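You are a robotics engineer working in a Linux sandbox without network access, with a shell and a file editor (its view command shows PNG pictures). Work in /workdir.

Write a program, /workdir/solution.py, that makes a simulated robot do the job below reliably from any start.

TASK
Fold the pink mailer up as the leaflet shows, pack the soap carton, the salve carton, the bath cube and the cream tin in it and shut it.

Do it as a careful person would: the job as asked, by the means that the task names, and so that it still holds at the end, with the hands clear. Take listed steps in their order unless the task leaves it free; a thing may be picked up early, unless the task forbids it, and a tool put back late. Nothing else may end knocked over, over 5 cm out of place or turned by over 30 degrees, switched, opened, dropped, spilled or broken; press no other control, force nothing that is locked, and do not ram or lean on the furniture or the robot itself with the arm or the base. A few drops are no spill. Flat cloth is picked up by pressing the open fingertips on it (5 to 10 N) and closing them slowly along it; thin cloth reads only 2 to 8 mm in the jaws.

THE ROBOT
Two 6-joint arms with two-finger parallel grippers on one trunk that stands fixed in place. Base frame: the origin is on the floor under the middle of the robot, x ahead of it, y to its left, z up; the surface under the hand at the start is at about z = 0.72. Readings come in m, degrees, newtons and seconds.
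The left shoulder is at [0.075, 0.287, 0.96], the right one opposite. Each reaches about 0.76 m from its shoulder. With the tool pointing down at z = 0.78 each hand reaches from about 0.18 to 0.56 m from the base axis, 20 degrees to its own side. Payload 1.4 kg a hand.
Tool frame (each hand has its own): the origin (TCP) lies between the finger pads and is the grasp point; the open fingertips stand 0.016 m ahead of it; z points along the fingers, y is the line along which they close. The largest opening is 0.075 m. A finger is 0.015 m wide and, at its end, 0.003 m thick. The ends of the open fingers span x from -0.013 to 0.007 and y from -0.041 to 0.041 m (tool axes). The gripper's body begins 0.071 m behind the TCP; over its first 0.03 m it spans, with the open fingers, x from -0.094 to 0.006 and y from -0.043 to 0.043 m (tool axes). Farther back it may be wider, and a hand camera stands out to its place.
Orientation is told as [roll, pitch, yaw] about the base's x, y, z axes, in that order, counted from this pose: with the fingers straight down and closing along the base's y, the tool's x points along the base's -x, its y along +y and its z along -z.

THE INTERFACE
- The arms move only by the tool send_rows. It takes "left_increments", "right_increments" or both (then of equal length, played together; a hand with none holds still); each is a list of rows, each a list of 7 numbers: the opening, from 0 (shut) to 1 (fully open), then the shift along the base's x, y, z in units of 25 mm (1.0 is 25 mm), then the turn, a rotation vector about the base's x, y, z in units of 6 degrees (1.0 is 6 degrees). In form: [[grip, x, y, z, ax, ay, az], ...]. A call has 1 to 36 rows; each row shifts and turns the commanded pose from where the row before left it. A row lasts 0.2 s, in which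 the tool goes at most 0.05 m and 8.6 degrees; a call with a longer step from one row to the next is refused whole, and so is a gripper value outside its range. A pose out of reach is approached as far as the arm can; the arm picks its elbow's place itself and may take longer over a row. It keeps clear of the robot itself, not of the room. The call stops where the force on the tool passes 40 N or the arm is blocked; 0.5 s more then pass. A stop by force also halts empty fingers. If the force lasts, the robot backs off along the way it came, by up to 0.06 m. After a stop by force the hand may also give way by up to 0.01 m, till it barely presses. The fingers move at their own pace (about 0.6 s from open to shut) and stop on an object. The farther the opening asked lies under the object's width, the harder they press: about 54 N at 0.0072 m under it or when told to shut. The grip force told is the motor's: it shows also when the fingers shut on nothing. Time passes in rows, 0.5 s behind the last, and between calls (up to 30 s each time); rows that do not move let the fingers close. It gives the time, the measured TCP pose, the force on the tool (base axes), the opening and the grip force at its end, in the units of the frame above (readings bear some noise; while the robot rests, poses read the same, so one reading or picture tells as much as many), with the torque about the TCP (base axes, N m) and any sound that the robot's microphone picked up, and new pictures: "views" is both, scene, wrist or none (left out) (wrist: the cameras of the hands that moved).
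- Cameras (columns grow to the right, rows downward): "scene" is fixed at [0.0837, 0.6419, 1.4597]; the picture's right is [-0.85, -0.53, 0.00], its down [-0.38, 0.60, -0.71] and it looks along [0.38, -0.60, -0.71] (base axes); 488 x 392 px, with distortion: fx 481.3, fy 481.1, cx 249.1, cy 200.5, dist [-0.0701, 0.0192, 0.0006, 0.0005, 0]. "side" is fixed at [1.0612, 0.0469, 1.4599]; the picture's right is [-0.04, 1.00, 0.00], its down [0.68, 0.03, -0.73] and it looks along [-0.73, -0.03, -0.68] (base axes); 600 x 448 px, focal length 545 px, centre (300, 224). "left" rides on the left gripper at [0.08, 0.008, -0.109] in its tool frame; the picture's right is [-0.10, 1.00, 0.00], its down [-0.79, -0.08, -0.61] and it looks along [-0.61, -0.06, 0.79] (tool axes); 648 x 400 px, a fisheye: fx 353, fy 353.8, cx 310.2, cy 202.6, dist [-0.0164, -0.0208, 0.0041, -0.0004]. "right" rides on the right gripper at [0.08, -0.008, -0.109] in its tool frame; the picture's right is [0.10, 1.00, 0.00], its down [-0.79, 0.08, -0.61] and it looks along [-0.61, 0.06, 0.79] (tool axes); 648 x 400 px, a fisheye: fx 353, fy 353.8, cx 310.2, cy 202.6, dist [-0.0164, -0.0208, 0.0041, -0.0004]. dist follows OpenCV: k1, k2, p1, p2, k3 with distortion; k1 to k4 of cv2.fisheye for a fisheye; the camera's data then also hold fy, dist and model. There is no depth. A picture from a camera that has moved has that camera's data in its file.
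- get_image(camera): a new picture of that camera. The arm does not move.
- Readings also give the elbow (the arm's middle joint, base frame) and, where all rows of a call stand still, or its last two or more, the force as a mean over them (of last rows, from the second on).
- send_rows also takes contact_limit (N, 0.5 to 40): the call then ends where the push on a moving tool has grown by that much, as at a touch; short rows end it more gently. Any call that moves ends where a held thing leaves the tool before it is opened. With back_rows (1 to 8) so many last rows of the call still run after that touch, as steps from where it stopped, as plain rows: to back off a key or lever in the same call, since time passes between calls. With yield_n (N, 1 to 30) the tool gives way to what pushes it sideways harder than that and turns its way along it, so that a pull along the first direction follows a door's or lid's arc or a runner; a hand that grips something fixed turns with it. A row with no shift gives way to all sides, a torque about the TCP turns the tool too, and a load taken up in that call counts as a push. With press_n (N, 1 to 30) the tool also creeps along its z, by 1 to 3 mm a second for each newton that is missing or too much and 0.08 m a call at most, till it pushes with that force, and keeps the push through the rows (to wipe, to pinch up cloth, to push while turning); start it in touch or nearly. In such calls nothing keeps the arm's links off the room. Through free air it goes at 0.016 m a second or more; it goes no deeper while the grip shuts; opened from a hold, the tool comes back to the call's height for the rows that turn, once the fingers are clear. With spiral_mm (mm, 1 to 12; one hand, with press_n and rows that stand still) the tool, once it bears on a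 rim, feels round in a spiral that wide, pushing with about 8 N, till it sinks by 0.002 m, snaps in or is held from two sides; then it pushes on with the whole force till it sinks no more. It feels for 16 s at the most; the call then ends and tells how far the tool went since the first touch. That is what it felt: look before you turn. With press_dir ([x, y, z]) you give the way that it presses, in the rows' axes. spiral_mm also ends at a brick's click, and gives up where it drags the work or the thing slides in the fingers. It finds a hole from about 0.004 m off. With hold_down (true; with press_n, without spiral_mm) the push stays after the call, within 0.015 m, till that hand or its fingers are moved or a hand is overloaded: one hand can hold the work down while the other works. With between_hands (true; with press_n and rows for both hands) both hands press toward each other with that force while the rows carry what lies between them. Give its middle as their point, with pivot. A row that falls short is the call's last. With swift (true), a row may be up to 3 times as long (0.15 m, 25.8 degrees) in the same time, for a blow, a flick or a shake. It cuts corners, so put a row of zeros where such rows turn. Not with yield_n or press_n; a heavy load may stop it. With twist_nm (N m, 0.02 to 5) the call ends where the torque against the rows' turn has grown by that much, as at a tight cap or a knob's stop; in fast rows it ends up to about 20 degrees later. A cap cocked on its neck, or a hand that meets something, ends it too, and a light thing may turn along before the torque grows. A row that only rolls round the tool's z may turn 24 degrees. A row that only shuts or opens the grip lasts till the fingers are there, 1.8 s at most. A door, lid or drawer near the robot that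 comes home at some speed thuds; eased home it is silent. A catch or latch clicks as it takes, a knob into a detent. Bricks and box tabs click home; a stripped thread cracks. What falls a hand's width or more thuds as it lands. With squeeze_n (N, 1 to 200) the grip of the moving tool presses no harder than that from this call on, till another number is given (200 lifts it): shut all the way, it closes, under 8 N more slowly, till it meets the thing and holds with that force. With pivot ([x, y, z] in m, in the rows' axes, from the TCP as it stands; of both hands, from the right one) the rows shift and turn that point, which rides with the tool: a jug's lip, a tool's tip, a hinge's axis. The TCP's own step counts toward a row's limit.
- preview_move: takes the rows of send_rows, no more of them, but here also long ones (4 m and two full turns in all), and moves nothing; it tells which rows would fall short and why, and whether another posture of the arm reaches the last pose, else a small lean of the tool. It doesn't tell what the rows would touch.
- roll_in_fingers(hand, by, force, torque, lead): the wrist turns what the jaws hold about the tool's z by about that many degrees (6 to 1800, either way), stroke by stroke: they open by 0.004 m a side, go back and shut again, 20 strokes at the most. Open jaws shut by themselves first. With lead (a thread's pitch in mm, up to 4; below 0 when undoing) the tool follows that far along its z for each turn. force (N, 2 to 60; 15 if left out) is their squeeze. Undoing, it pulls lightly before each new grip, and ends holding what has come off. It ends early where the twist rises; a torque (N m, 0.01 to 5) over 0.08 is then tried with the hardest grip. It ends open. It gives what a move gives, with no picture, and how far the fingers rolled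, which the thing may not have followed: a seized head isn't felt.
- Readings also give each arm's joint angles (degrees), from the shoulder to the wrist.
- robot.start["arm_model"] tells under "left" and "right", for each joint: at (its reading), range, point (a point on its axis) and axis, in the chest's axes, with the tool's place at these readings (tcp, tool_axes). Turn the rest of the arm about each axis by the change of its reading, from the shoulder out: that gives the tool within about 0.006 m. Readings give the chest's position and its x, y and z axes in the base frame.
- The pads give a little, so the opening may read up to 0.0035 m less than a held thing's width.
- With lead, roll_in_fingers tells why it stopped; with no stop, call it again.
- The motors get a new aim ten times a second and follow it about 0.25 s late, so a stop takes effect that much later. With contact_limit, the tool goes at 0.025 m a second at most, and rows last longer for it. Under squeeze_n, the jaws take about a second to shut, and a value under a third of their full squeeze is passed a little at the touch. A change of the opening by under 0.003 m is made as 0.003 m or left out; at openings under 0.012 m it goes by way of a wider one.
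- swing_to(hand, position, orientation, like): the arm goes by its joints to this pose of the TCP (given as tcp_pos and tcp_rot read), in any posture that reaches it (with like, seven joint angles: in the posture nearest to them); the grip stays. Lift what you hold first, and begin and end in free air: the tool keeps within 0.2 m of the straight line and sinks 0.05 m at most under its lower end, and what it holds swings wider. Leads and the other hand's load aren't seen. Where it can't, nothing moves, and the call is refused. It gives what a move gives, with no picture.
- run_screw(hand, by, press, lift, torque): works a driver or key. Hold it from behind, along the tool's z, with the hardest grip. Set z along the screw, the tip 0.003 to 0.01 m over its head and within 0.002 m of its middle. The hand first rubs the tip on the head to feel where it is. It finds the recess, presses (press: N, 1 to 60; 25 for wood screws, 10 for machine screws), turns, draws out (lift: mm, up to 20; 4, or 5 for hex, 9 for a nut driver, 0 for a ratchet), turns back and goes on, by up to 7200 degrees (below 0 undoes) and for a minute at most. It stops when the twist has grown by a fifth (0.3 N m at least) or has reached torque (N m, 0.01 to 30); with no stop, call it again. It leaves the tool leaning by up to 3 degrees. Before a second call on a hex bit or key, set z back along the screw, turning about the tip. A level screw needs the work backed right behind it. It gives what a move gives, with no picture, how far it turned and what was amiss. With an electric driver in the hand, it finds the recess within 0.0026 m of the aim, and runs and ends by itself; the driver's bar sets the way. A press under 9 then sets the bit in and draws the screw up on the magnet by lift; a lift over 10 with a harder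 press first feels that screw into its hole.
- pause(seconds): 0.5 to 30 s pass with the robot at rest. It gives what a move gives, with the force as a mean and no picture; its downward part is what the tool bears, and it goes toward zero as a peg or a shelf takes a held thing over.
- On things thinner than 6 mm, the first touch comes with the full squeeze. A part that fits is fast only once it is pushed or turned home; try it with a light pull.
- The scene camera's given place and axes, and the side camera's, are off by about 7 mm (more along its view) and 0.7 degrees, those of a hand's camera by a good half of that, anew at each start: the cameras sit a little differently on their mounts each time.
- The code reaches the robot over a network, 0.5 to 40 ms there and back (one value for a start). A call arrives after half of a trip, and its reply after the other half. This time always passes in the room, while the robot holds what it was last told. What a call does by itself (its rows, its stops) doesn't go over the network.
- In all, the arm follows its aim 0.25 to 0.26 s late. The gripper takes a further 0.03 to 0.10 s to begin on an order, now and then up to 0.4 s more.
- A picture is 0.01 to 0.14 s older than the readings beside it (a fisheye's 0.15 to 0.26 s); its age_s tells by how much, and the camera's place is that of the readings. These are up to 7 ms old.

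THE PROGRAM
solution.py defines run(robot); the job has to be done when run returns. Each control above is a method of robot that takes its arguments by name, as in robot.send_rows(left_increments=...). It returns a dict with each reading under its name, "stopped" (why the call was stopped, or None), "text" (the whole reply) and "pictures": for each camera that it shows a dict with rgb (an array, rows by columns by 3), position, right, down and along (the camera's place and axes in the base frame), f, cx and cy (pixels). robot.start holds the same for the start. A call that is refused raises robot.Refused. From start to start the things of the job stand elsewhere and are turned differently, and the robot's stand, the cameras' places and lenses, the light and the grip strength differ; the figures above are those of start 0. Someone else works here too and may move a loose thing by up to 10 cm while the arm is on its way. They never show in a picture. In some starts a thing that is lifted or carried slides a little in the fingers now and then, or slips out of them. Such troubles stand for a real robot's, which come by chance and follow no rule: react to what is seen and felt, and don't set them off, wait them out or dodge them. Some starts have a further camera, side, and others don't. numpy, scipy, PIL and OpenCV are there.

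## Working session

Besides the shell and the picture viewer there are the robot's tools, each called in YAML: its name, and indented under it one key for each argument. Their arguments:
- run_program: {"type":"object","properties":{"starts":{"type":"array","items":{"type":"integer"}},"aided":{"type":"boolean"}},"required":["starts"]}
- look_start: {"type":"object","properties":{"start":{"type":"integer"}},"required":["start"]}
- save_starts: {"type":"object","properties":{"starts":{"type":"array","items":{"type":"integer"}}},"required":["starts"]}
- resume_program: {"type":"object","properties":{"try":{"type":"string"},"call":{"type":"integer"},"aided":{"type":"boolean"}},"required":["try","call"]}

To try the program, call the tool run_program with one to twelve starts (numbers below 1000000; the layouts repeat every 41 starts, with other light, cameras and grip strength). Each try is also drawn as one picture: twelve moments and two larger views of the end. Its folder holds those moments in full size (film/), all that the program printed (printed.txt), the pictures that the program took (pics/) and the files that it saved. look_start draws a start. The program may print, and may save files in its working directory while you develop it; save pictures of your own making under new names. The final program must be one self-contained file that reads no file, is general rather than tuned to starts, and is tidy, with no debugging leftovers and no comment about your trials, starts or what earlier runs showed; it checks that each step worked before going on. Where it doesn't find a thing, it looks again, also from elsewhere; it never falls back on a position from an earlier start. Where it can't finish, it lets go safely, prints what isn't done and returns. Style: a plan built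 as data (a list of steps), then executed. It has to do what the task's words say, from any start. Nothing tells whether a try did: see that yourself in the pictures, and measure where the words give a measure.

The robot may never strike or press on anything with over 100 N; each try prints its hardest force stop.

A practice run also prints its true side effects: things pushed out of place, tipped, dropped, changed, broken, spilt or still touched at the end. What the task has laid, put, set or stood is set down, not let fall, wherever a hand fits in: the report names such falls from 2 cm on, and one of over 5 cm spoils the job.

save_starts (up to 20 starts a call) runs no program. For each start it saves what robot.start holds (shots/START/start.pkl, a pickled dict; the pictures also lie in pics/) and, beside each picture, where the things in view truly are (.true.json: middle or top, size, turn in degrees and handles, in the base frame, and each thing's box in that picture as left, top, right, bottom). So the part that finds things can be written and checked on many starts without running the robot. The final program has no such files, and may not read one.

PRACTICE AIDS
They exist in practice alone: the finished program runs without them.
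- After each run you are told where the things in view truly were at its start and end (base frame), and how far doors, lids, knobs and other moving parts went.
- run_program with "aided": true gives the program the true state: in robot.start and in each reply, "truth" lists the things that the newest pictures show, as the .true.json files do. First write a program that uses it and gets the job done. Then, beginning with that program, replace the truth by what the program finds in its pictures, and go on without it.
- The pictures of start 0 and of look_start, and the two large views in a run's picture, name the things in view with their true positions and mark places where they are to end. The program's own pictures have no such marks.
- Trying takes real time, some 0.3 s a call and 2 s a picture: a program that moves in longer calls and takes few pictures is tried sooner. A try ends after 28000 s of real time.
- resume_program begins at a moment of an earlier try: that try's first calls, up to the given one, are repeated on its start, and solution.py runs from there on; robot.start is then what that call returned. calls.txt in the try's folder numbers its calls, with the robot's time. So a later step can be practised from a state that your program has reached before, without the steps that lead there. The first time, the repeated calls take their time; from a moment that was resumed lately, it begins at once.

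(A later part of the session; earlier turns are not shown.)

run_program:
  starts: [57,58,59,60,61,62,63,64,65,66,67,68]

```text
start 57: the program ran to its end; ended at 1102 s after 596 calls; force stops 0; side effects: none; picture: runs/139_start57/film.png
truly, at the start (base frame, m): pink mailer middle [0.399, -0.024, 0.721], turned -79.0 degrees; soap carton middle [0.383, 0.334, 0.73], turned -68.0 degrees; pink mailer inside top [0.403, -0.024, 0.723], turned -79.0 degrees; salve carton middle [0.352, -0.287, 0.73], turned -87.0 degrees; bath cube middle [0.458, 0.349, 0.731], turned -79.0 degrees; cream tin middle [0.453, -0.301, 0.729], turned -87.0 degrees; pink mailer left inner wall middle [0.362, 0.164, 0.721], turned to 0.0 degrees (shut 90.0, open 0.0); pink mailer left wall top middle [0.368, 0.133, 0.721], turned to 0.0 degrees (shut 90.0, open 0.0); pink mailer left front ear middle [0.296, 0.076, 0.721], turned to -0.0 degrees (shut 90.0, open 0.0); pink mailer left outer wall middle [0.374, 0.101, 0.721], turned to -0.0 degrees (shut 90.0, open 0.0); pink mailer left back ear middle [0.456, 0.108, 0.721], turned to 0.0 degrees (shut 90.0, open 0.0); pink mailer front wall middle [0.318, -0.04, 0.721], turned to 0.0 degrees (shut 90.0, open 0.0); pink mailer back wall middle [0.48, -0.008, 0.721], turned to -0.0 degrees (shut 90.0, open 0.0); pink mailer left lid wing middle [0.54, 0.114, 0.721], turned to 0.0 degrees (shut 90.0, open 0.0); pink mailer lid middle [0.56, 0.008, 0.721], turned to -0.0 degrees (shut 90.0, open 0.0); pink mailer right front ear middle [0.342, -0.156, 0.721], turned to -0.0 degrees (shut 90.0, open 0.0)
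truly, at the end (base frame, m): pink mailer right wall top middle [0.391, -0.127, 0.779], turned to 93.1 degrees (shut 90.0, open 0.0); pink mailer left wall top middle [0.415, 0.062, 0.779], turned to 93.6 degrees (shut 90.0, open 0.0); pink mailer right outer wall middle [0.391, -0.13, 0.751], turned to 89.5 degrees (shut 90.0, open 0.0); pink mailer left outer wall middle [0.415, 0.066, 0.751], turned to 89.5 degrees (shut 90.0, open 0.0); pink mailer right inner wall middle [0.392, -0.123, 0.751], turned to 86.2 degrees (shut 90.0, open 0.0); pink mailer right lid wing middle [0.393, -0.114, 0.756], turned to 103.2 degrees (shut 90.0, open 0.0); pink mailer left inner wall middle [0.414, 0.058, 0.751], turned to 85.7 degrees (shut 90.0, open 0.0); pink mailer left lid wing middle [0.414, 0.049, 0.757], turned to 103.2 degrees (shut 90.0, open 0.0); pink mailer lid middle [0.403, -0.032, 0.777], turned to 91.2 degrees (shut 90.0, open 0.0); pink mailer front wall middle [0.349, -0.026, 0.75], turned to 89.1 degrees (shut 90.0, open 0.0); pink mailer tuck flap middle [0.352, -0.026, 0.749], turned to 88.3 degrees (shut 90.0, open 0.0); pink mailer back wall middle [0.456, -0.039, 0.751], turned to 91.3 degrees (shut 90.0, open 0.0)
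truly, parts that move: pink mailer left inner wall turns from 90 (shut) to 0 (open) degrees: 0 at the start, 0 to 109.8 on the way, 85.7 at the end; pink mailer left wall top turns from 90 (shut) to 0 (open) degrees: 0 at the start, -0.5 to 99.2 on the way, 93.6 at the end; pink mailer left front ear turns from 90 (shut) to 0 (open) degrees: -0 at the start, -9.5 to 162.7 on the way, 89.5 at the end; pink mailer left outer wall turns from 90 (shut) to 0 (open) degrees: -0 at the start, -0 to 90.4 on the way, 89.5 at the end; pink mailer left back ear turns from 90 (shut) to 0 (open) degrees: 0 at the start, -29.1 to 152.9 on the way, 89.5 at the end; pink mailer front wall turns from 90 (shut) to 0 (open) degrees: 0 at the start, 0 to 146.4 on the way, 89.1 at the end; pink mailer back wall turns from 90 (shut) to 0 (open) degrees: -0 at the start, -0 to 138.4 on the way, 91.3 at the end; pink mailer left lid wing turns from 90 (shut) to 0 (open) degrees: 0 at the start, -0.8 to 172 on the way, 103.2 at the end

start 58: the program ran to its end; ended at 1127 s after 615 calls; force stops 0; side effects: none; picture: runs/139_start58/film.png
truly, at the start (base frame, m): pink mailer middle [0.448, -0.036, 0.721], turned -86.0 degrees; soap carton middle [0.354, 0.265, 0.73], turned -82.0 degrees; pink mailer inside top [0.452, -0.036, 0.723], turned -86.0 degrees; salve carton middle [0.373, -0.376, 0.73], turned -79.0 degrees; bath cube middle [0.466, 0.294, 0.731], turned -97.0 degrees; cream tin middle [0.441, -0.343, 0.729], turned -105.0 degrees; pink mailer right front ear middle [0.376, -0.161, 0.721], turned to -0.0 degrees (shut 90.0, open 0.0); pink mailer right outer wall middle [0.458, -0.164, 0.721], turned to -0.0 degrees (shut 90.0, open 0.0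); pink mailer left front ear middle [0.357, 0.076, 0.721], turned to -0.0 degrees (shut 90.0, open 0.0); pink mailer right wall top middle [0.46, -0.196, 0.721], turned to 0.0 degrees (shut 90.0, open 0.0); pink mailer front wall middle [0.365, -0.043, 0.721], turned to 0.0 degrees (shut 90.0, open 0.0); pink mailer right inner wall middle [0.463, -0.228, 0.721], turned to 0.0 degrees (shut 90.0, open 0.0); pink mailer left wall top middle [0.436, 0.123, 0.721], turned to 0.0 degrees (shut 90.0, open 0.0); pink mailer left outer wall middle [0.438, 0.091, 0.721], turned to -0.0 degrees (shut 90.0, open 0.0); pink mailer left inner wall middle [0.433, 0.155, 0.721], turned to 0.0 degrees (shut 90.0, open 0.0); pink mailer right back ear middle [0.538, -0.148, 0.721], turned to 0.0 degrees (shut 90.0, open 0.0)
truly, at the end (base frame, m): pink mailer left wall top middle [0.411, 0.064, 0.779], turned to 93.7 degrees (shut 90.0, open 0.0); pink mailer right wall top middle [0.4, -0.127, 0.78], turned to 86.2 degrees (shut 90.0, open 0.0); pink mailer left outer wall middle [0.411, 0.067, 0.751], turned to 89.5 degrees (shut 90.0, open 0.0); pink mailer right outer wall middle [0.4, -0.13, 0.751], turned to 89.5 degrees (shut 90.0, open 0.0); pink mailer left inner wall middle [0.411, 0.06, 0.751], turned to 85.6 degrees (shut 90.0, open 0.0); pink mailer right inner wall middle [0.401, -0.123, 0.751], turned to 93.1 degrees (shut 90.0, open 0.0); pink mailer left lid wing middle [0.411, 0.051, 0.757], turned to 103.3 degrees (shut 90.0, open 0.0); pink mailer lid middle [0.406, -0.031, 0.777], turned to 91.2 degrees (shut 90.0, open 0.0); pink mailer back wall middle [0.459, -0.034, 0.751], turned to 91.3 degrees (shut 90.0, open 0.0); pink mailer front wall middle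 [0.351, -0.028, 0.75], turned to 89.1 degrees (shut 90.0, open 0.0); mailer leaflet middle [0.817, -0.006, 0.853], turned -90.0 degrees
truly, parts that move: pink mailer right front ear turns from 90 (shut) to 0 (open) degrees: -0 at the start, -12.2 to 161.7 on the way, 89.5 at the end; pink mailer right outer wall turns from 90 (shut) to 0 (open) degrees: -0 at the start, -0.1 to 90.4 on the way, 89.5 at the end; pink mailer left front ear turns from 90 (shut) to 0 (open) degrees: -0 at the start, -35.5 to 161 on the way, 89.5 at the end; pink mailer right wall top turns from 90 (shut) to 0 (open) degrees: 0 at the start, -0.4 to 97.2 on the way, 86.2 at the end; pink mailer front wall turns from 90 (shut) to 0 (open) degrees: 0 at the start, 0 to 147.9 on the way, 89.1 at the end; pink mailer right inner wall turns from 90 (shut) to 0 (open) degrees: 0 at the start, 0 to 112.7 on the way, 93.1 at the end; pink mailer left wall top turns from 90 (shut) to 0 (open) degrees: 0 at the start, -0.4 to 102.3 on the way, 93.7 at the end; pink mailer left outer wall turns from 90 (shut) to 0 (open) degrees: -0 at the start, -0.1 to 90.4 on the way, 89.5 at the end

start 59: the program ran to its end; ended at 1146 s after 631 calls; force stops 1, the hardest at 40 N; side effects: none; picture: runs/139_start59/film.png
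truly, at the start (base frame, m): pink mailer middle [0.397, 0.05, 0.721], turned -119.0 degrees; soap carton middle [0.378, 0.358, 0.73], turned -66.0 degrees; pink mailer inside top [0.401, 0.048, 0.723], turned -119.0 degrees; salve carton middle [0.375, -0.199, 0.73], turned -91.0 degrees; bath cube middle [0.452, 0.382, 0.731], turned -86.0 degrees; cream tin middle [0.466, -0.254, 0.729], turned -100.0 degrees; pink mailer right front ear middle [0.269, -0.015, 0.721], turned to -0.0 degrees (shut 90.0, open 0.0); pink mailer right inner wall middle [0.305, -0.119, 0.721], turned to 0.0 degrees (shut 90.0, open 0.0); pink mailer right wall top middle [0.321, -0.091, 0.721], turned to 0.0 degrees (shut 90.0, open 0.0); pink mailer left front ear middle [0.382, 0.193, 0.721], turned to -0.0 degrees (shut 90.0, open 0.0); pink mailer right outer wall middle [0.336, -0.062, 0.721], turned to -0.0 degrees (shut 90.0, open 0.0); pink mailer front wall middle [0.324, 0.089, 0.721], turned to 0.0 degrees (shut 90.0, open 0.0); pink mailer left outer wall middle [0.458, 0.162, 0.721], turned to -0.0 degrees (shut 90.0, open 0.0); pink mailer left wall top middle [0.473, 0.19, 0.721], turned to 0.0 degrees (shut 90.0, open 0.0); pink mailer right back ear middle [0.412, -0.093, 0.721], turned to 0.0 degrees (shut 90.0, open 0.0); pink mailer left inner wall middle [0.489, 0.218, 0.721], turned to 0.0 degrees (shut 90.0, open 0.0)
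truly, at the end (base frame, m): pink mailer right wall top middle [0.4, -0.133, 0.779], turned to 93.1 degrees (shut 90.0, open 0.0); pink mailer left wall top middle [0.407, 0.058, 0.779], turned to 93.8 degrees (shut 90.0, open 0.0); pink mailer right outer wall middle [0.4, -0.136, 0.751], turned to 89.5 degrees (shut 90.0, open 0.0); pink mailer left outer wall middle [0.407, 0.061, 0.751], turned to 89.5 degrees (shut 90.0, open 0.0); pink mailer right inner wall middle [0.4, -0.129, 0.751], turned to 86.1 degrees (shut 90.0, open 0.0); pink mailer left inner wall middle [0.407, 0.054, 0.751], turned to 85.5 degrees (shut 90.0, open 0.0); pink mailer left lid wing middle [0.407, 0.045, 0.757], turned to 103.3 degrees (shut 90.0, open 0.0); pink mailer right lid wing middle [0.401, -0.119, 0.757], turned to 103.2 degrees (shut 90.0, open 0.0); pink mailer lid middle [0.403, -0.037, 0.777], turned to 91.3 degrees (shut 90.0, open 0.0); pink mailer front wall middle [0.349, -0.035, 0.75], turned to 89.1 degrees (shut 90.0, open 0.0)
truly, parts that move: pink mailer right front ear turns from 90 (shut) to 0 (open) degrees: -0 at the start, -9.8 to 163.5 on the way, 89.5 at the end; pink mailer right inner wall turns from 90 (shut) to 0 (open) degrees: 0 at the start, 0 to 110.6 on the way, 86.1 at the end; pink mailer right wall top turns from 90 (shut) to 0 (open) degrees: 0 at the start, -0.4 to 106.6 on the way, 93.1 at the end; pink mailer left front ear turns from 90 (shut) to 0 (open) degrees: -0 at the start, -36.4 to 161.4 on the way, 89.5 at the end; pink mailer right outer wall turns from 90 (shut) to 0 (open) degrees: -0 at the start, -0.1 to 90.4 on the way, 89.5 at the end; pink mailer front wall turns from 90 (shut) to 0 (open) degrees: 0 at the start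, 0 to 146.6 on the way, 89.1 at the end; pink mailer left outer wall turns from 90 (shut) to 0 (open) degrees: -0 at the start, -0 to 90.4 on the way, 89.5 at the end; pink mailer left wall top turns from 90 (shut) to 0 (open) degrees: 0 at the start, -0.6 to 100.1 on the way, 93.8 at the end
raise the front wall: a move was stopped: stopped in row 6 (left hand): the force on the tool passed its limit at 40 N (the readings are from after the stop); the commanded pose is now the measured one

start 60: the program ran to its end; ended at 1177 s after 624 calls; force stops 0; side effects: none; picture: runs/139_start60/film.png
truly, at the start (base frame, m): pink mailer middle [0.42, 0.094, 0.721], turned -100.0 degrees; soap carton middle [0.343, 0.308, 0.73], turned -110.0 degrees; pink mailer inside top [0.424, 0.093, 0.723], turned -100.0 degrees; salve carton middle [0.367, -0.285, 0.73], turned -81.0 degrees; bath cube middle [0.47, 0.33, 0.731], turned -90.0 degrees; cream tin middle [0.465, -0.279, 0.729], turned -96.0 degrees; pink mailer right front ear middle [0.32, -0.009, 0.721], turned to -0.0 degrees (shut 90.0, open 0.0); pink mailer left front ear middle [0.359, 0.225, 0.721], turned to -0.0 degrees (shut 90.0, open 0.0); pink mailer right inner wall middle [0.388, -0.095, 0.721], turned to 0.0 degrees (shut 90.0, open 0.0); pink mailer right wall top middle [0.393, -0.064, 0.721], turned to 0.0 degrees (shut 90.0, open 0.0); pink mailer front wall middle [0.338, 0.108, 0.721], turned to 0.0 degrees (shut 90.0, open 0.0); pink mailer right outer wall middle [0.399, -0.032, 0.721], turned to -0.0 degrees (shut 90.0, open 0.0); pink mailer left outer wall middle [0.441, 0.22, 0.721], turned to -0.0 degrees (shut 90.0, open 0.0); pink mailer left wall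 top middle [0.446, 0.252, 0.721], turned to 0.0 degrees (shut 90.0, open 0.0); pink mailer left inner wall middle [0.451, 0.283, 0.721], turned to 0.0 degrees (shut 90.0, open 0.0); pink mailer right back ear middle [0.481, -0.036, 0.721], turned to 0.0 degrees (shut 90.0, open 0.0)
truly, at the end (base frame, m): pink mailer right wall top middle [0.393, -0.109, 0.779], turned to 93.2 degrees (shut 90.0, open 0.0); pink mailer left wall top middle [0.415, 0.08, 0.779], turned to 93.8 degrees (shut 90.0, open 0.0); pink mailer right outer wall middle [0.393, -0.112, 0.751], turned to 89.5 degrees (shut 90.0, open 0.0); pink mailer left outer wall middle [0.416, 0.083, 0.751], turned to 89.5 degrees (shut 90.0, open 0.0); pink mailer right inner wall middle [0.394, -0.105, 0.751], turned to 86.1 degrees (shut 90.0, open 0.0); pink mailer right lid wing middle [0.395, -0.096, 0.757], turned to 103.2 degrees (shut 90.0, open 0.0); pink mailer left inner wall middle [0.415, 0.076, 0.751], turned to 85.5 degrees (shut 90.0, open 0.0); pink mailer left lid wing middle [0.414, 0.067, 0.757], turned to 103.3 degrees (shut 90.0, open 0.0); pink mailer lid middle [0.405, -0.015, 0.777], turned to 91.3 degrees (shut 90.0, open 0.0); pink mailer front wall middle [0.35, -0.008, 0.75], turned to 89.2 degrees (shut 90.0, open 0.0); pink mailer back wall middle [0.457, -0.021, 0.751], turned to 91.2 degrees (shut 90.0, open 0.0); mailer leaflet middle [0.82, 0.02, 0.853], turned -90.0 degrees
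truly, parts that move: pink mailer right front ear turns from 90 (shut) to 0 (open) degrees: -0 at the start, -9.8 to 161 on the way, 89.5 at the end; pink mailer left front ear turns from 90 (shut) to 0 (open) degrees: -0 at the start, -35.5 to 160.2 on the way, 89.5 at the end; pink mailer right inner wall turns from 90 (shut) to 0 (open) degrees: 0 at the start, 0 to 109.2 on the way, 86.1 at the end; pink mailer right wall top turns from 90 (shut) to 0 (open) degrees: 0 at the start, -0.5 to 97.8 on the way, 93.2 at the end; pink mailer front wall turns from 90 (shut) to 0 (open) degrees: 0 at the start, 0 to 146.5 on the way, 89.2 at the end; pink mailer right outer wall turns from 90 (shut) to 0 (open) degrees: -0 at the start, -0.1 to 90.4 on the way, 89.5 at the end; pink mailer left outer wall turns from 90 (shut) to 0 (open) degrees: -0 at the start, -0.1 to 90.4 on the way, 89.5 at the end; pink mailer left wall top turns from 90 (shut) to 0 (open) degrees: 0 at the start, -0.5 to 102.3 on the way, 93.8 at the end

start 61: the program ran to its end; ended at 1253 s after 677 calls; force stops 0; side effects: none; picture: runs/139_start61/film.png
truly, at the start (base frame, m): pink mailer middle [0.375, 0.002, 0.721], turned -124.0 degrees; soap carton middle [0.381, 0.292, 0.73], turned -94.0 degrees; pink mailer inside top [0.378, 0.0, 0.723], turned -124.0 degrees; salve carton middle [0.369, -0.259, 0.73], turned -100.0 degrees; bath cube middle [0.443, 0.348, 0.731], turned -85.0 degrees; cream tin middle [0.485, -0.312, 0.729], turned -59.0 degrees; pink mailer right outer wall middle [0.305, -0.104, 0.721], turned to -0.0 degrees (shut 90.0, open 0.0); pink mailer right wall top middle [0.287, -0.131, 0.721], turned to 0.0 degrees (shut 90.0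, open 0.0); pink mailer right back ear middle [0.377, -0.142, 0.721], turned to 0.0 degrees (shut 90.0, open 0.0); pink mailer right inner wall middle [0.269, -0.158, 0.721], turned to 0.0 degrees (shut 90.0, open 0.0); pink mailer right front ear middle [0.241, -0.052, 0.721], turned to -0.0 degrees (shut 90.0, open 0.0); pink mailer back wall middle [0.444, -0.044, 0.721], turned to -0.0 degrees (shut 90.0, open 0.0); pink mailer right lid wing middle [0.453, -0.179, 0.721], turned to 0.0 degrees (shut 90.0, open 0.0); pink mailer front wall middle [0.306, 0.048, 0.721], turned to 0.0 degrees (shut 90.0, open 0.0); pink mailer lid middle [0.512, -0.089, 0.721], turned to -0.0 degrees (shut 90.0, open 0.0); pink mailer left front ear middle [0.373, 0.146, 0.721], turned to -0.0 degrees (shut 90.0, open 0.0)
truly, at the end (base frame, m): pink mailer right wall top middle [0.392, -0.098, 0.78], turned to 85.7 degrees (shut 90.0, open 0.0); pink mailer left wall top middle [0.392, 0.092, 0.779], turned to 94.3 degrees (shut 90.0, open 0.0); pink mailer right outer wall middle [0.392, -0.101, 0.751], turned to 89.5 degrees (shut 90.0, open 0.0); pink mailer left outer wall middle [0.392, 0.096, 0.751], turned to 89.6 degrees (shut 90.0, open 0.0); pink mailer right inner wall middle [0.392, -0.094, 0.752], turned to 93.6 degrees (shut 90.0, open 0.0); pink mailer left inner wall middle [0.392, 0.089, 0.75], turned to 85.8 degrees (shut 90.0, open 0.0); pink mailer left lid wing middle [0.392, 0.079, 0.757], turned to 103.3 degrees (shut 90.0, open 0.0); pink mailer lid middle [0.392, -0.003, 0.777], turned to 91.3 degrees (shut 90.0, open 0.0); pink mailer front wall middle [0.337, -0.003, 0.75], turned to 89.2 degrees (shut 90.0, open 0.0); pink mailer back wall middle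 [0.445, -0.003, 0.751], turned to 91.2 degrees (shut 90.0, open 0.0)
truly, parts that move: pink mailer right outer wall turns from 90 (shut) to 0 (open) degrees: -0 at the start, -0.1 to 90.4 on the way, 89.5 at the end; pink mailer right wall top turns from 90 (shut) to 0 (open) degrees: 0 at the start, -0.4 to 98.6 on the way, 85.7 at the end; pink mailer right back ear turns from 90 (shut) to 0 (open) degrees: 0 at the start, -29.5 to 155.4 on the way, 89.5 at the end; pink mailer right inner wall turns from 90 (shut) to 0 (open) degrees: 0 at the start, 0 to 111.1 on the way, 93.6 at the end; pink mailer right front ear turns from 90 (shut) to 0 (open) degrees: -0 at the start, -12 to 162.9 on the way, 89.5 at the end; pink mailer back wall turns from 90 (shut) to 0 (open) degrees: -0 at the start, -0 to 138 on the way, 91.2 at the end; pink mailer right lid wing turns from 90 (shut) to 0 (open) degrees: 0 at the start, -2.8 to 172 on the way, 103.2 at the end; pink mailer front wall turns from 90 (shut) to 0 (open) degrees: 0 at the start, 0 to 147.7 on the way, 89.2 at the end
pack the bath cube: the bath cube does not go down

start 62: the program ran to its end; ended at 1098 s after 603 calls; force stops 0; side effects: none; picture: runs/139_start62/film.png
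truly, at the start (base frame, m): pink mailer middle [0.355, 0.126, 0.721], turned -77.0 degrees; soap carton middle [0.339, 0.471, 0.73], turned -81.0 degrees; pink mailer inside top [0.359, 0.127, 0.723], turned -77.0 degrees; salve carton middle [0.296, -0.173, 0.73], turned -111.0 degrees; bath cube middle [0.405, 0.453, 0.731], turned -88.0 degrees; cream tin middle [0.433, -0.211, 0.729], turned -101.0 degrees; pink mailer left inner wall middle [0.311, 0.313, 0.721], turned to 0.0 degrees (shut 90.0, open 0.0); pink mailer left wall top middle [0.318, 0.282, 0.721], turned to 0.0 degrees (shut 90.0, open 0.0); pink mailer left outer wall middle [0.326, 0.25, 0.721], turned to -0.0 degrees (shut 90.0, open 0.0); pink mailer left back ear middle [0.407, 0.26, 0.721], turned to 0.0 degrees (shut 90.0, open 0.0); pink mailer left front ear middle [0.249, 0.223, 0.721], turned to -0.0 degrees (shut 90.0, open 0.0); pink mailer right front ear middle [0.303, -0.008, 0.721], turned to -0.0 degrees (shut 90.0, open 0.0); pink mailer right outer wall middle [0.385, 0.002, 0.721], turned to -0.0 degrees (shut 90.0, open 0.0); pink mailer right wall top middle [0.392, -0.029, 0.721], turned to 0.0 degrees (shut 90.0, open 0.0); pink mailer right inner wall middle [0.4, -0.06, 0.721], turned to 0.0 degrees (shut 90.0, open 0.0); pink mailer left lid wing middle [0.491, 0.27, 0.721], turned to 0.0 degrees (shut 90.0, open 0.0)
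truly, at the end (base frame, m): pink mailer middle [0.403, -0.022, 0.721], turned -86.0 degrees; pink mailer left wall top middle [0.397, 0.073, 0.779], turned to 93.3 degrees (shut 90.0, open 0.0); pink mailer right wall top middle [0.409, -0.117, 0.78], turned to 88.7 degrees (shut 90.0, open 0.0); pink mailer left outer wall middle [0.396, 0.077, 0.751], turned to 89.5 degrees (shut 90.0, open 0.0); pink mailer left inner wall middle [0.397, 0.07, 0.751], turned to 86.0 degrees (shut 90.0, open 0.0); pink mailer right outer wall middle [0.409, -0.12, 0.751], turned to 89.5 degrees (shut 90.0, open 0.0); pink mailer left lid wing middle [0.398, 0.06, 0.757], turned to 103.3 degrees (shut 90.0, open 0.0); pink mailer right inner wall middle [0.408, -0.113, 0.751], turned to 90.6 degrees (shut 90.0, open 0.0); pink mailer right lid wing middle [0.408, -0.104, 0.757], turned to 103.2 degrees (shut 90.0, open 0.0); pink mailer lid middle [0.403, -0.022, 0.777], turned to 91.2 degrees (shut 90.0, open 0.0); pink mailer front wall middle [0.348, -0.025, 0.75], turned to 89.1 degrees (shut 90.0, open 0.0); pink mailer back wall middle [0.456, -0.018, 0.751], turned to 91.3 degrees (shut 90.0, open 0.0); mailer leaflet middle [0.77, 0.12, 0.853], turned -90.0 degrees
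truly, parts that move: pink mailer left inner wall turns from 90 (shut) to 0 (open) degrees: 0 at the start, 0 to 107.2 on the way, 86 at the end; pink mailer left wall top turns from 90 (shut) to 0 (open) degrees: 0 at the start, -0.5 to 99.9 on the way, 93.3 at the end; pink mailer left outer wall turns from 90 (shut) to 0 (open) degrees: -0 at the start, -0 to 90.4 on the way, 89.5 at the end; pink mailer left back ear turns from 90 (shut) to 0 (open) degrees: 0 at the start, -28.6 to 154.3 on the way, 89.5 at the end; pink mailer left front ear turns from 90 (shut) to 0 (open) degrees: -0 at the start, -6.6 to 162.3 on the way, 89.5 at the end; pink mailer right front ear turns from 90 (shut) to 0 (open) degrees: -0 at the start, -35.8 to 157.5 on the way, 89.5 at the end; pink mailer right outer wall turns from 90 (shut) to 0 (open) degrees: -0 at the start, -0.1 to 90.4 on the way, 89.5 at the end; pink mailer right wall top turns from 90 (shut) to 0 (open) degrees: 0 at the start, -0.5 to 97.5 on the way, 88.7 at the end

start 63: the program ran to its end; ended at 1140 s after 613 calls; force stops 0; side effects: none; picture: runs/139_start63/film.png
truly, at the start (base frame, m): pink mailer middle [0.421, 0.138, 0.721], turned -89.0 degrees; soap carton middle [0.361, 0.393, 0.73], turned -98.0 degrees; pink mailer inside top [0.425, 0.138, 0.723], turned -89.0 degrees; salve carton middle [0.348, -0.261, 0.73], turned -68.0 degrees; bath cube middle [0.47, 0.399, 0.731], turned -90.0 degrees; cream tin middle [0.478, -0.216, 0.729], turned -108.0 degrees; pink mailer right front ear middle [0.342, 0.018, 0.721], turned to -0.0 degrees (shut 90.0, open 0.0); pink mailer right inner wall middle [0.425, -0.054, 0.721], turned to 0.0 degrees (shut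 90.0, open 0.0); pink mailer right wall top middle [0.424, -0.022, 0.721], turned to 0.0 degrees (shut 90.0, open 0.0); pink mailer right outer wall middle [0.424, 0.011, 0.721], turned to -0.0 degrees (shut 90.0, open 0.0); pink mailer front wall middle [0.339, 0.137, 0.721], turned to 0.0 degrees (shut 90.0, open 0.0); pink mailer right back ear middle [0.505, 0.021, 0.721], turned to 0.0 degrees (shut 90.0, open 0.0); pink mailer left inner wall middle [0.418, 0.33, 0.721], turned to 0.0 degrees (shut 90.0, open 0.0); pink mailer back wall middle [0.504, 0.14, 0.721], turned to -0.0 degrees (shut 90.0, open 0.0); pink mailer left wall top middle [0.418, 0.298, 0.721], turned to 0.0 degrees (shut 90.0, open 0.0); pink mailer left front ear middle [0.338, 0.255, 0.721], turned to -0.0 degrees (shut 90.0, open 0.0)
truly, at the end (base frame, m): pink mailer left wall top middle [0.424, 0.073, 0.779], turned to 94.1 degrees (shut 90.0, open 0.0); pink mailer right wall top middle [0.4, -0.116, 0.779], turned to 92.6 degrees (shut 90.0, open 0.0); pink mailer left outer wall middle [0.424, 0.076, 0.751], turned to 89.5 degrees (shut 90.0, open 0.0); pink mailer right outer wall middle [0.4, -0.119, 0.751], turned to 89.5 degrees (shut 90.0, open 0.0); pink mailer left inner wall middle [0.423, 0.069, 0.751], turned to 85.2 degrees (shut 90.0, open 0.0); pink mailer left lid wing middle [0.423, 0.06, 0.757], turned to 103.3 degrees (shut 90.0, open 0.0); pink mailer right inner wall middle [0.401, -0.112, 0.751], turned to 86.7 degrees (shut 90.0, open 0.0); pink mailer right lid wing middle [0.402, -0.103, 0.757], turned to 103.3 degrees (shut 90.0, open 0.0); pink mailer lid middle [0.412, -0.022, 0.777], turned to 91.2 degrees (shut 90.0, open 0.0); pink mailer back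 wall middle [0.465, -0.028, 0.751], turned to 91.3 degrees (shut 90.0, open 0.0); pink mailer front wall middle [0.358, -0.015, 0.75], turned to 89.1 degrees (shut 90.0, open 0.0); mailer leaflet middle [0.82, 0.07, 0.853], turned -90.0 degrees
truly, parts that move: pink mailer right front ear turns from 90 (shut) to 0 (open) degrees: -0 at the start, -12.4 to 160.6 on the way, 89.5 at the end; pink mailer right inner wall turns from 90 (shut) to 0 (open) degrees: 0 at the start, 0 to 110.8 on the way, 86.7 at the end; pink mailer right wall top turns from 90 (shut) to 0 (open) degrees: 0 at the start, -0.5 to 99.9 on the way, 92.6 at the end; pink mailer right outer wall turns from 90 (shut) to 0 (open) degrees: -0 at the start, -0.1 to 90.4 on the way, 89.5 at the end; pink mailer front wall turns from 90 (shut) to 0 (open) degrees: 0 at the start, 0 to 148.2 on the way, 89.1 at the end; pink mailer right back ear turns from 90 (shut) to 0 (open) degrees: 0 at the start, -1.2 to 155 on the way, 89.5 at the end; pink mailer left inner wall turns from 90 (shut) to 0 (open) degrees: 0 at the start, 0 to 109.3 on the way, 85.2 at the end; pink mailer back wall turns from 90 (shut) to 0 (open) degrees: -0 at the start, -0 to 138.2 on the way, 91.3 at the end

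start 64: the program ran to its end; ended at 1281 s after 689 calls; force stops 0; side effects: none; picture: runs/139_start64/film.png
truly, at the start (base frame, m): pink mailer middle [0.418, 0.115, 0.721], turned -122.0 degrees; soap carton middle [0.331, 0.34, 0.73], turned -93.0 degrees; pink mailer inside top [0.421, 0.113, 0.723], turned -122.0 degrees; salve carton middle [0.361, -0.27, 0.73], turned -89.0 degrees; bath cube middle [0.458, 0.389, 0.731], turned -91.0 degrees; cream tin middle [0.474, -0.254, 0.729], turned -115.0 degrees; pink mailer right inner wall middle [0.316, -0.047, 0.721], turned to 0.0 degrees (shut 90.0, open 0.0); pink mailer left front ear middle [0.412, 0.259, 0.721], turned to -0.0 degrees (shut 90.0, open 0.0); pink mailer right wall top middle [0.333, -0.02, 0.721], turned to 0.0 degrees (shut 90.0, open 0.0); pink mailer right outer wall middle [0.35, 0.007, 0.721], turned to -0.0 degrees (shut 90.0, open 0.0); pink mailer front wall middle [0.348, 0.159, 0.721], turned to 0.0 degrees (shut 90.0, open 0.0); pink mailer right back ear middle [0.424, -0.029, 0.721], turned to 0.0 degrees (shut 90.0, open 0.0); pink mailer left outer wall middle [0.486, 0.223, 0.721], turned to -0.0 degrees (shut 90.0, open 0.0); pink mailer left wall top middle [0.503, 0.25, 0.721], turned to 0.0 degrees (shut 90.0, open 0.0); pink mailer right front ear middle [0.285, 0.058, 0.721], turned to -0.0 degrees (shut 90.0, open 0.0); pink mailer left inner wall middle [0.52, 0.277, 0.721], turned to 0.0 degrees (shut 90.0, open 0.0)
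truly, at the end (base frame, m): pink mailer middle [0.395, -0.013, 0.721], turned -94.0 degrees; pink mailer right wall top middle [0.389, -0.108, 0.78], turned to 85.4 degrees (shut 90.0, open 0.0); pink mailer left wall top middle [0.402, 0.082, 0.779], turned to 92.7 degrees (shut 90.0, open 0.0); pink mailer right outer wall middle [0.389, -0.112, 0.751], turned to 89.5 degrees (shut 90.0, open 0.0); pink mailer right inner wall middle [0.39, -0.105, 0.752], turned to 93.9 degrees (shut 90.0, open 0.0); pink mailer left outer wall middle [0.402, 0.085, 0.751], turned to 89.5 degrees (shut 90.0, open 0.0); pink mailer left inner wall middle [0.401, 0.078, 0.751], turned to 86.6 degrees (shut 90.0, open 0.0); pink mailer left lid wing middle [0.402, 0.069, 0.757], turned to 103.2 degrees (shut 90.0, open 0.0); pink mailer lid middle [0.396, -0.013, 0.777], turned to 91.5 degrees (shut 90.0, open 0.0); pink mailer front wall middle [0.341, -0.01, 0.75], turned to 89.4 degrees (shut 90.0, open 0.0); pink mailer back wall middle [0.449, -0.017, 0.751], turned to 91.0 degrees (shut 90.0, open 0.0)
truly, parts that move: pink mailer right inner wall turns from 90 (shut) to 0 (open) degrees: 0 at the start, 0 to 115.2 on the way, 93.9 at the end; pink mailer left front ear turns from 90 (shut) to 0 (open) degrees: -0 at the start, -35.7 to 162.5 on the way, 89.5 at the end; pink mailer right wall top turns from 90 (shut) to 0 (open) degrees: 0 at the start, -0.4 to 98.8 on the way, 85.4 at the end; pink mailer right outer wall turns from 90 (shut) to 0 (open) degrees: -0 at the start, -0.1 to 91.1 on the way, 89.5 at the end; pink mailer front wall turns from 90 (shut) to 0 (open) degrees: 0 at the start, 0 to 145.7 on the way, 89.4 at the end; pink mailer right back ear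 turns from 90 (shut) to 0 (open) degrees: 0 at the start, -28.8 to 158.7 on the way, 89.5 at the end; pink mailer left outer wall turns from 90 (shut) to 0 (open) degrees: -0 at the start, -0 to 90.4 on the way, 89.5 at the end; pink mailer left wall top turns from 90 (shut) to 0 (open) degrees: 0 at the start, -0.5 to 102.5 on the way, 92.7 at the end
pack the bath cube: the bath cube does not go down
shut the lid: a move was stopped: out of reach

start 65: the program ran to its end; ended at 1139 s after 607 calls; force stops 0; side effects: none; picture: runs/139_start65/film.png
truly, at the start (base frame, m): pink mailer middle [0.267, 0.03, 0.721], turned -66.0 degrees; soap carton middle [0.255, 0.352, 0.73], turned -65.0 degrees; pink mailer inside top [0.27, 0.032, 0.723], turned -66.0 degrees; salve carton middle [0.257, -0.205, 0.73], turned -112.0 degrees; bath cube middle [0.343, 0.391, 0.731], turned -112.0 degrees; cream tin middle [0.37, -0.261, 0.729], turned -101.0 degrees; pink mailer right outer wall middle [0.319, -0.086, 0.721], turned to -0.0 degrees (shut 90.0, open 0.0); pink mailer right wall top middle [0.333, -0.116, 0.721], turned to 0.0 degrees (shut 90.0, open 0.0); pink mailer right back ear middle [0.39, -0.045, 0.721], turned to 0.0 degrees (shut 90.0, open 0.0); pink mailer right inner wall middle [0.346, -0.145, 0.721], turned to 0.0 degrees (shut 90.0, open 0.0); pink mailer left back ear middle [0.292, 0.172, 0.721], turned to 0.0 degrees (shut 90.0, open 0.0); pink mailer left lid wing middle [0.372, 0.196, 0.721], turned to 0.0 degrees (shut 90.0, open 0.0); pink mailer right front ear middle [0.241, -0.112, 0.721], turned to -0.0 degrees (shut 90.0, open 0.0); pink mailer left wall top middle [0.201, 0.176, 0.721], turned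 to 0.0 degrees (shut 90.0, open 0.0); pink mailer left inner wall middle [0.188, 0.204, 0.721], turned to 0.0 degrees (shut 90.0, open 0.0); pink mailer left outer wall middle [0.214, 0.146, 0.721], turned to -0.0 degrees (shut 90.0, open 0.0)
truly, at the end (base frame, m): pink mailer right wall top middle [0.389, -0.109, 0.779], turned to 93.3 degrees (shut 90.0, open 0.0); pink mailer left wall top middle [0.388, 0.081, 0.779], turned to 93.7 degrees (shut 90.0, open 0.0); pink mailer right outer wall middle [0.389, -0.113, 0.751], turned to 89.5 degrees (shut 90.0, open 0.0); pink mailer left outer wall middle [0.388, 0.084, 0.751], turned to 89.5 degrees (shut 90.0, open 0.0); pink mailer right inner wall middle [0.389, -0.106, 0.751], turned to 86.0 degrees (shut 90.0, open 0.0); pink mailer right lid wing middle [0.39, -0.096, 0.757], turned to 103.3 degrees (shut 90.0, open 0.0); pink mailer left inner wall middle [0.388, 0.077, 0.751], turned to 85.6 degrees (shut 90.0, open 0.0); pink mailer left lid wing middle [0.389, 0.068, 0.757], turned to 103.3 degrees (shut 90.0, open 0.0); pink mailer lid middle [0.389, -0.014, 0.777], turned to 91.2 degrees (shut 90.0, open 0.0); pink mailer front wall middle [0.334, -0.015, 0.75], turned to 89.1 degrees (shut 90.0, open 0.0); pink mailer back wall middle [0.442, -0.014, 0.751], turned to 91.3 degrees (shut 90.0, open 0.0); mailer leaflet middle [0.72, 0.07, 0.853], turned -90.0 degrees
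truly, parts that move: pink mailer right outer wall turns from 90 (shut) to 0 (open) degrees: -0 at the start, -0.1 to 90.4 on the way, 89.5 at the end; pink mailer right wall top turns from 90 (shut) to 0 (open) degrees: 0 at the start, -1.3 to 103 on the way, 93.3 at the end; pink mailer right back ear turns from 90 (shut) to 0 (open) degrees: 0 at the start, -1.2 to 153 on the way, 89.5 at the end; pink mailer right inner wall turns from 90 (shut) to 0 (open) degrees: 0 at the start, 0 to 111.6 on the way, 86 at the end; pink mailer left back ear turns from 90 (shut) to 0 (open) degrees: 0 at the start, -29.9 to 155.4 on the way, 89.5 at the end; pink mailer left lid wing turns from 90 (shut) to 0 (open) degrees: 0 at the start, -0.4 to 172 on the way, 103.3 at the end; pink mailer right front ear turns from 90 (shut) to 0 (open) degrees: -0 at the start, -35.3 to 163 on the way, 89.5 at the end; pink mailer left wall top turns from 90 (shut) to 0 (open) degrees: 0 at the start, -1.3 to 99.2 on the way, 93.7 at the end

start 66: the program ran to its end; ended at 1114 s after 596 calls; force stops 0; side effects: none; picture: runs/139_start66/film.png
truly, at the start (base frame, m): pink mailer middle [0.392, -0.062, 0.721], turned -83.0 degrees; soap carton middle [0.328, 0.246, 0.73], turned -96.0 degrees; pink mailer inside top [0.396, -0.061, 0.723], turned -83.0 degrees; salve carton middle [0.304, -0.304, 0.73], turned -108.0 degrees; bath cube middle [0.405, 0.307, 0.731], turned -88.0 degrees; cream tin middle [0.391, -0.337, 0.729], turned -113.0 degrees; pink mailer left inner wall middle [0.368, 0.129, 0.721], turned to 0.0 degrees (shut 90.0, open 0.0); pink mailer left wall top middle [0.372, 0.097, 0.721], turned to 0.0 degrees (shut 90.0, open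 0.0); pink mailer left front ear middle [0.296, 0.046, 0.721], turned to -0.0 degrees (shut 90.0, open 0.0); pink mailer left outer wall middle [0.376, 0.065, 0.721], turned to -0.0 degrees (shut 90.0, open 0.0); pink mailer left back ear middle [0.458, 0.066, 0.721], turned to 0.0 degrees (shut 90.0, open 0.0); pink mailer right front ear middle [0.326, -0.19, 0.721], turned to -0.0 degrees (shut 90.0, open 0.0); pink mailer right wall top middle [0.412, -0.22, 0.721], turned to 0.0 degrees (shut 90.0, open 0.0); pink mailer front wall middle [0.31, -0.072, 0.721], turned to 0.0 degrees (shut 90.0, open 0.0); pink mailer right outer wall middle [0.408, -0.188, 0.721], turned to -0.0 degrees (shut 90.0, open 0.0); pink mailer right inner wall middle [0.416, -0.252, 0.721], turned to 0.0 degrees (shut 90.0, open 0.0)
truly, at the end (base frame, m): pink mailer left wall top middle [0.413, 0.066, 0.779], turned to 93.6 degrees (shut 90.0, open 0.0); pink mailer right wall top middle [0.4, -0.124, 0.779], turned to 93.0 degrees (shut 90.0, open 0.0); pink mailer left outer wall middle [0.413, 0.07, 0.751], turned to 89.5 degrees (shut 90.0, open 0.0); pink mailer left inner wall middle [0.413, 0.062, 0.751], turned to 85.6 degrees (shut 90.0, open 0.0); pink mailer left lid wing middle [0.413, 0.053, 0.757], turned to 103.3 degrees (shut 90.0, open 0.0); pink mailer right outer wall middle [0.399, -0.127, 0.751], turned to 89.5 degrees (shut 90.0, open 0.0); pink mailer right inner wall middle [0.4, -0.12, 0.751], turned to 86.3 degrees (shut 90.0, open 0.0); pink mailer right lid wing middle [0.401, -0.111, 0.757], turned to 103.2 degrees (shut 90.0, open 0.0); pink mailer lid middle [0.407, -0.029, 0.777], turned to 91.2 degrees (shut 90.0, open 0.0); pink mailer front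 wall middle [0.352, -0.025, 0.75], turned to 89.1 degrees (shut 90.0, open 0.0); pink mailer back wall middle [0.46, -0.032, 0.751], turned to 91.3 degrees (shut 90.0, open 0.0); mailer leaflet middle [0.77, -0.03, 0.853], turned -90.0 degrees
truly, parts that move: pink mailer left inner wall turns from 90 (shut) to 0 (open) degrees: 0 at the start, 0 to 106.9 on the way, 85.6 at the end; pink mailer left wall top turns from 90 (shut) to 0 (open) degrees: 0 at the start, -0.3 to 99.2 on the way, 93.6 at the end; pink mailer left front ear turns from 90 (shut) to 0 (open) degrees: -0 at the start, -12.6 to 158.5 on the way, 89.5 at the end; pink mailer left outer wall turns from 90 (shut) to 0 (open) degrees: -0 at the start, -0.1 to 90.4 on the way, 89.5 at the end; pink mailer left back ear turns from 90 (shut) to 0 (open) degrees: 0 at the start, -29.9 to 156.3 on the way, 89.5 at the end; pink mailer right front ear turns from 90 (shut) to 0 (open) degrees: -0 at the start, -35.6 to 160.5 on the way, 89.5 at the end; pink mailer right wall top turns from 90 (shut) to 0 (open) degrees: 0 at the start, -1.3 to 104.9 on the way, 93 at the end; pink mailer front wall turns from 90 (shut) to 0 (open) degrees: 0 at the start, 0 to 148.3 on the way, 89.1 at the end

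start 67: the program ran to its end; ended at 1137 s after 602 calls; force stops 0; side effects: none; picture: runs/139_start67/film.png
truly, at the start (base frame, m): pink mailer middle [0.345, 0.096, 0.721], turned -128.0 degrees; soap carton middle [0.313, 0.362, 0.73], turned -81.0 degrees; pink mailer inside top [0.348, 0.093, 0.723], turned -128.0 degrees; salve carton middle [0.298, -0.21, 0.73], turned -104.0 degrees; bath cube middle [0.396, 0.396, 0.731], turned -83.0 degrees; cream tin middle [0.401, -0.256, 0.729], turned -91.0 degrees; pink mailer right wall top middle [0.246, -0.03, 0.721], turned to 0.0 degrees (shut 90.0, open 0.0); pink mailer right outer wall middle [0.266, -0.004, 0.721], turned to -0.0 degrees (shut 90.0, open 0.0); pink mailer right inner wall middle [0.227, -0.054, 0.721], turned to 0.0 degrees (shut 90.0, open 0.0); pink mailer right back ear middle [0.336, -0.048, 0.721], turned to 0.0 degrees (shut 90.0, open 0.0); pink mailer right front ear middle [0.208, 0.053, 0.721], turned to -0.0 degrees (shut 90.0, open 0.0); pink mailer right lid wing middle [0.408, -0.091, 0.721], turned to 0.0 degrees (shut 90.0, open 0.0); pink mailer back wall middle [0.411, 0.044, 0.721], turned to -0.0 degrees (shut 90.0, open 0.0); pink mailer left front ear middle [0.355, 0.24, 0.721], turned to -0.0 degrees (shut 90.0, open 0.0); pink mailer front wall middle [0.28, 0.147, 0.721], turned to 0.0 degrees (shut 90.0, open 0.0); pink mailer left outer wall middle [0.424, 0.196, 0.721], turned to -0.0 degrees (shut 90.0, open 0.0)
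truly, at the end (base frame, m): pink mailer right wall top middle [0.402, -0.105, 0.779], turned to 92.6 degrees (shut 90.0, open 0.0); pink mailer left wall top middle [0.406, 0.085, 0.779], turned to 93.7 degrees (shut 90.0, open 0.0); pink mailer right outer wall middle [0.402, -0.108, 0.751], turned to 89.5 degrees (shut 90.0, open 0.0); pink mailer right inner wall middle [0.402, -0.101, 0.751], turned to 86.7 degrees (shut 90.0, open 0.0); pink mailer left outer wall middle [0.406, 0.089, 0.751], turned to 89.5 degrees (shut 90.0, open 0.0); pink mailer right lid wing middle [0.403, -0.092, 0.757], turned to 103.3 degrees (shut 90.0, open 0.0); pink mailer left inner wall middle [0.406, 0.081, 0.751], turned to 85.5 degrees (shut 90.0, open 0.0); pink mailer left lid wing middle [0.406, 0.072, 0.757], turned to 103.3 degrees (shut 90.0, open 0.0); pink mailer lid middle [0.404, -0.01, 0.777], turned to 91.2 degrees (shut 90.0, open 0.0); pink mailer front wall middle [0.35, -0.009, 0.75], turned to 89.1 degrees (shut 90.0, open 0.0); pink mailer back wall middle [0.457, -0.011, 0.751], turned to 91.3 degrees (shut 90.0, open 0.0); mailer leaflet middle [0.77, 0.07, 0.853], turned -90.0 degrees
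truly, parts that move: pink mailer right wall top turns from 90 (shut) to 0 (open) degrees: 0 at the start, -0.5 to 94.9 on the way, 92.6 at the end; pink mailer right outer wall turns from 90 (shut) to 0 (open) degrees: -0 at the start, -0.1 to 90.4 on the way, 89.5 at the end; pink mailer right inner wall turns from 90 (shut) to 0 (open) degrees: 0 at the start, 0 to 110.7 on the way, 86.7 at the end; pink mailer right back ear turns from 90 (shut) to 0 (open) degrees: 0 at the start, -28.9 to 155.5 on the way, 89.5 at the end; pink mailer right front ear turns from 90 (shut) to 0 (open) degrees: -0 at the start, -7.7 to 161.4 on the way, 89.5 at the end; pink mailer right lid wing turns from 90 (shut) to 0 (open) degrees: 0 at the start, -0.2 to 172 on the way, 103.3 at the end; pink mailer back wall turns from 90 (shut) to 0 (open) degrees: -0 at the start, -0 to 138.6 on the way, 91.3 at the end; pink mailer left front ear turns from 90 (shut) to 0 (open) degrees: -0 at the start, -28.5 to 158.9 on the way, 89.5 at the end

start 68: the program ran to its end; ended at 1238 s after 650 calls; force stops 0; side effects: none; picture: runs/139_start68/film.png
truly, at the start (base frame, m): pink mailer middle [0.446, 0.093, 0.721], turned -76.0 degrees; soap carton middle [0.382, 0.442, 0.73], turned -120.0 degrees; pink mailer inside top [0.45, 0.094, 0.723], turned -76.0 degrees; salve carton middle [0.431, -0.223, 0.73], turned -66.0 degrees; bath cube middle [0.5, 0.445, 0.731], turned -119.0 degrees; cream tin middle [0.508, -0.192, 0.729], turned -120.0 degrees; pink mailer left front ear middle [0.338, 0.189, 0.721], turned to -0.0 degrees (shut 90.0, open 0.0); pink mailer left wall top middle [0.408, 0.248, 0.721], turned to 0.0 degrees (shut 90.0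, open 0.0); pink mailer left outer wall middle [0.416, 0.217, 0.721], turned to -0.0 degrees (shut 90.0, open 0.0); pink mailer left inner wall middle [0.4, 0.279, 0.721], turned to 0.0 degrees (shut 90.0, open 0.0); pink mailer right front ear middle [0.396, -0.042, 0.721], turned to -0.0 degrees (shut 90.0, open 0.0); pink mailer front wall middle [0.366, 0.073, 0.721], turned to 0.0 degrees (shut 90.0, open 0.0); pink mailer left back ear middle [0.497, 0.228, 0.721], turned to 0.0 degrees (shut 90.0, open 0.0); pink mailer right outer wall middle [0.477, -0.03, 0.721], turned to -0.0 degrees (shut 90.0, open 0.0); pink mailer back wall middle [0.527, 0.113, 0.721], turned to -0.0 degrees (shut 90.0, open 0.0); pink mailer right wall top middle [0.485, -0.062, 0.721], turned to 0.0 degrees (shut 90.0, open 0.0)
truly, at the end (base frame, m): pink mailer left wall top middle [0.409, 0.058, 0.779], turned to 93.7 degrees (shut 90.0, open 0.0); pink mailer right wall top middle [0.388, -0.131, 0.779], turned to 92.9 degrees (shut 90.0, open 0.0); pink mailer left outer wall middle [0.41, 0.061, 0.751], turned to 89.5 degrees (shut 90.0, open 0.0); pink mailer right outer wall middle [0.387, -0.135, 0.751], turned to 89.5 degrees (shut 90.0, open 0.0); pink mailer left inner wall middle [0.409, 0.054, 0.751], turned to 85.6 degrees (shut 90.0, open 0.0); pink mailer left lid wing middle [0.409, 0.045, 0.757], turned to 103.3 degrees (shut 90.0, open 0.0); pink mailer right inner wall middle [0.388, -0.128, 0.751], turned to 86.4 degrees (shut 90.0, open 0.0); pink mailer right lid wing middle [0.39, -0.118, 0.757], turned to 103.2 degrees (shut 90.0, open 0.0); pink mailer lid middle [0.399, -0.037, 0.777], turned to 91.3 degrees (shut 90.0, open 0.0); pink mailer front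 wall middle [0.345, -0.031, 0.75], turned to 89.2 degrees (shut 90.0, open 0.0); pink mailer tuck flap middle [0.348, -0.031, 0.749], turned to 88.3 degrees (shut 90.0, open 0.0); pink mailer back wall middle [0.452, -0.043, 0.751], turned to 91.2 degrees (shut 90.0, open 0.0)
truly, parts that move: pink mailer left front ear turns from 90 (shut) to 0 (open) degrees: -0 at the start, -37 to 160.9 on the way, 89.5 at the end; pink mailer left wall top turns from 90 (shut) to 0 (open) degrees: 0 at the start, -0.5 to 99 on the way, 93.7 at the end; pink mailer left outer wall turns from 90 (shut) to 0 (open) degrees: -0 at the start, -0.1 to 90.4 on the way, 89.5 at the end; pink mailer left inner wall turns from 90 (shut) to 0 (open) degrees: 0 at the start, 0 to 109.7 on the way, 85.6 at the end; pink mailer right front ear turns from 90 (shut) to 0 (open) degrees: -0 at the start, -12.8 to 162.8 on the way, 89.5 at the end; pink mailer front wall turns from 90 (shut) to 0 (open) degrees: 0 at the start, 0 to 148.7 on the way, 89.2 at the end; pink mailer left back ear turns from 90 (shut) to 0 (open) degrees: 0 at the start, -29.7 to 152.7 on the way, 89.5 at the end; pink mailer right outer wall turns from 90 (shut) to 0 (open) degrees: -0 at the start, -0.1 to 90.4 on the way, 89.5 at the end
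raise the front wall: the front ear is not in the fingers
```

```bash
cd /workdir; cmp solution.py dev/sol_v4.py && echo v4; cd runs; for s in 57 58 59 60 61 62 63 64 65 66 67 68; do echo "$s: $(cat 139_start$s/printed.txt | tr '\n' ';' | cut -c1-200) pics $(ls 139_start$s/pics | grep -c png)"; done; ls 139_start61/pics | tail -30 | tr '\n' ' '; tail -5 139_start61/calls.txt | cut -c1-200; cat /tmp/sheet.py
```

```text
v4
57:  pics 240
58:  pics 248
59: raise the front wall: a move was stopped: stopped in row 6 (left hand): the force on the tool passed its limit at 40 N (the readings are from after the stop); the commanded pose is now the measured on pics 253
60:  pics 249
61: pack the bath cube: the bath cube does not go down; pics 274
62:  pics 244
63:  pics 248
64: pack the bath cube: the bath cube does not go down;shut the lid: a move was stopped: out of reach; pics 273
65:  pics 243
66:  pics 237
67:  pics 244
68: raise the front wall: the front ear is not in the fingers; pics 261
630_scene.json 630_scene.png 631_side.json 631_side.png 649_left.json 649_left.png 650_scene.json 650_scene.png 651_side.json 651_side.png 669_right.json 669_right.png 670_scene.json 670_scene.png 671_side.json 671_side.png 704_right.json 704_right.png 705_scene.json 705_scene.png 706_side.json 706_side.png 709_left.json 709_left.png 710_right.json 710_right.png 711_scene.json 711_scene.png 712_side.json 712_side.png 673 1252.7 s send_rows
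674 1252.7 s get_image
675 1252.8 s get_image
676 1252.9 s get_image
677 1253.0 s get_image
import glob,cv2,numpy as np,sys,os
def sheet(F,cols=5,size=(260,160)):
    ims=[]
    for f in F:
        im=cv2.resize(cv2.imread(f),size);cv2.putText(im,os.path.basename(f),(2,12),0,0.45,(0,255,255),1);ims.append(im)
    while len(ims)%cols: ims.append(ims[0]*0)
    cv2.imwrite('/tmp/m.png',np.vstack([np.hstack(ims[i:i+cols]) for i in range(0,len(ims),cols)]))
if __name__=='__main__':
    cam,a,b=sys.argv[1],int(sys.argv[2]),int(sys.argv[3])
    sheet([f for f in sorted(glob.glob(f'*{cam}.png')) if a<=int(f[:3])<=b][:30])
```

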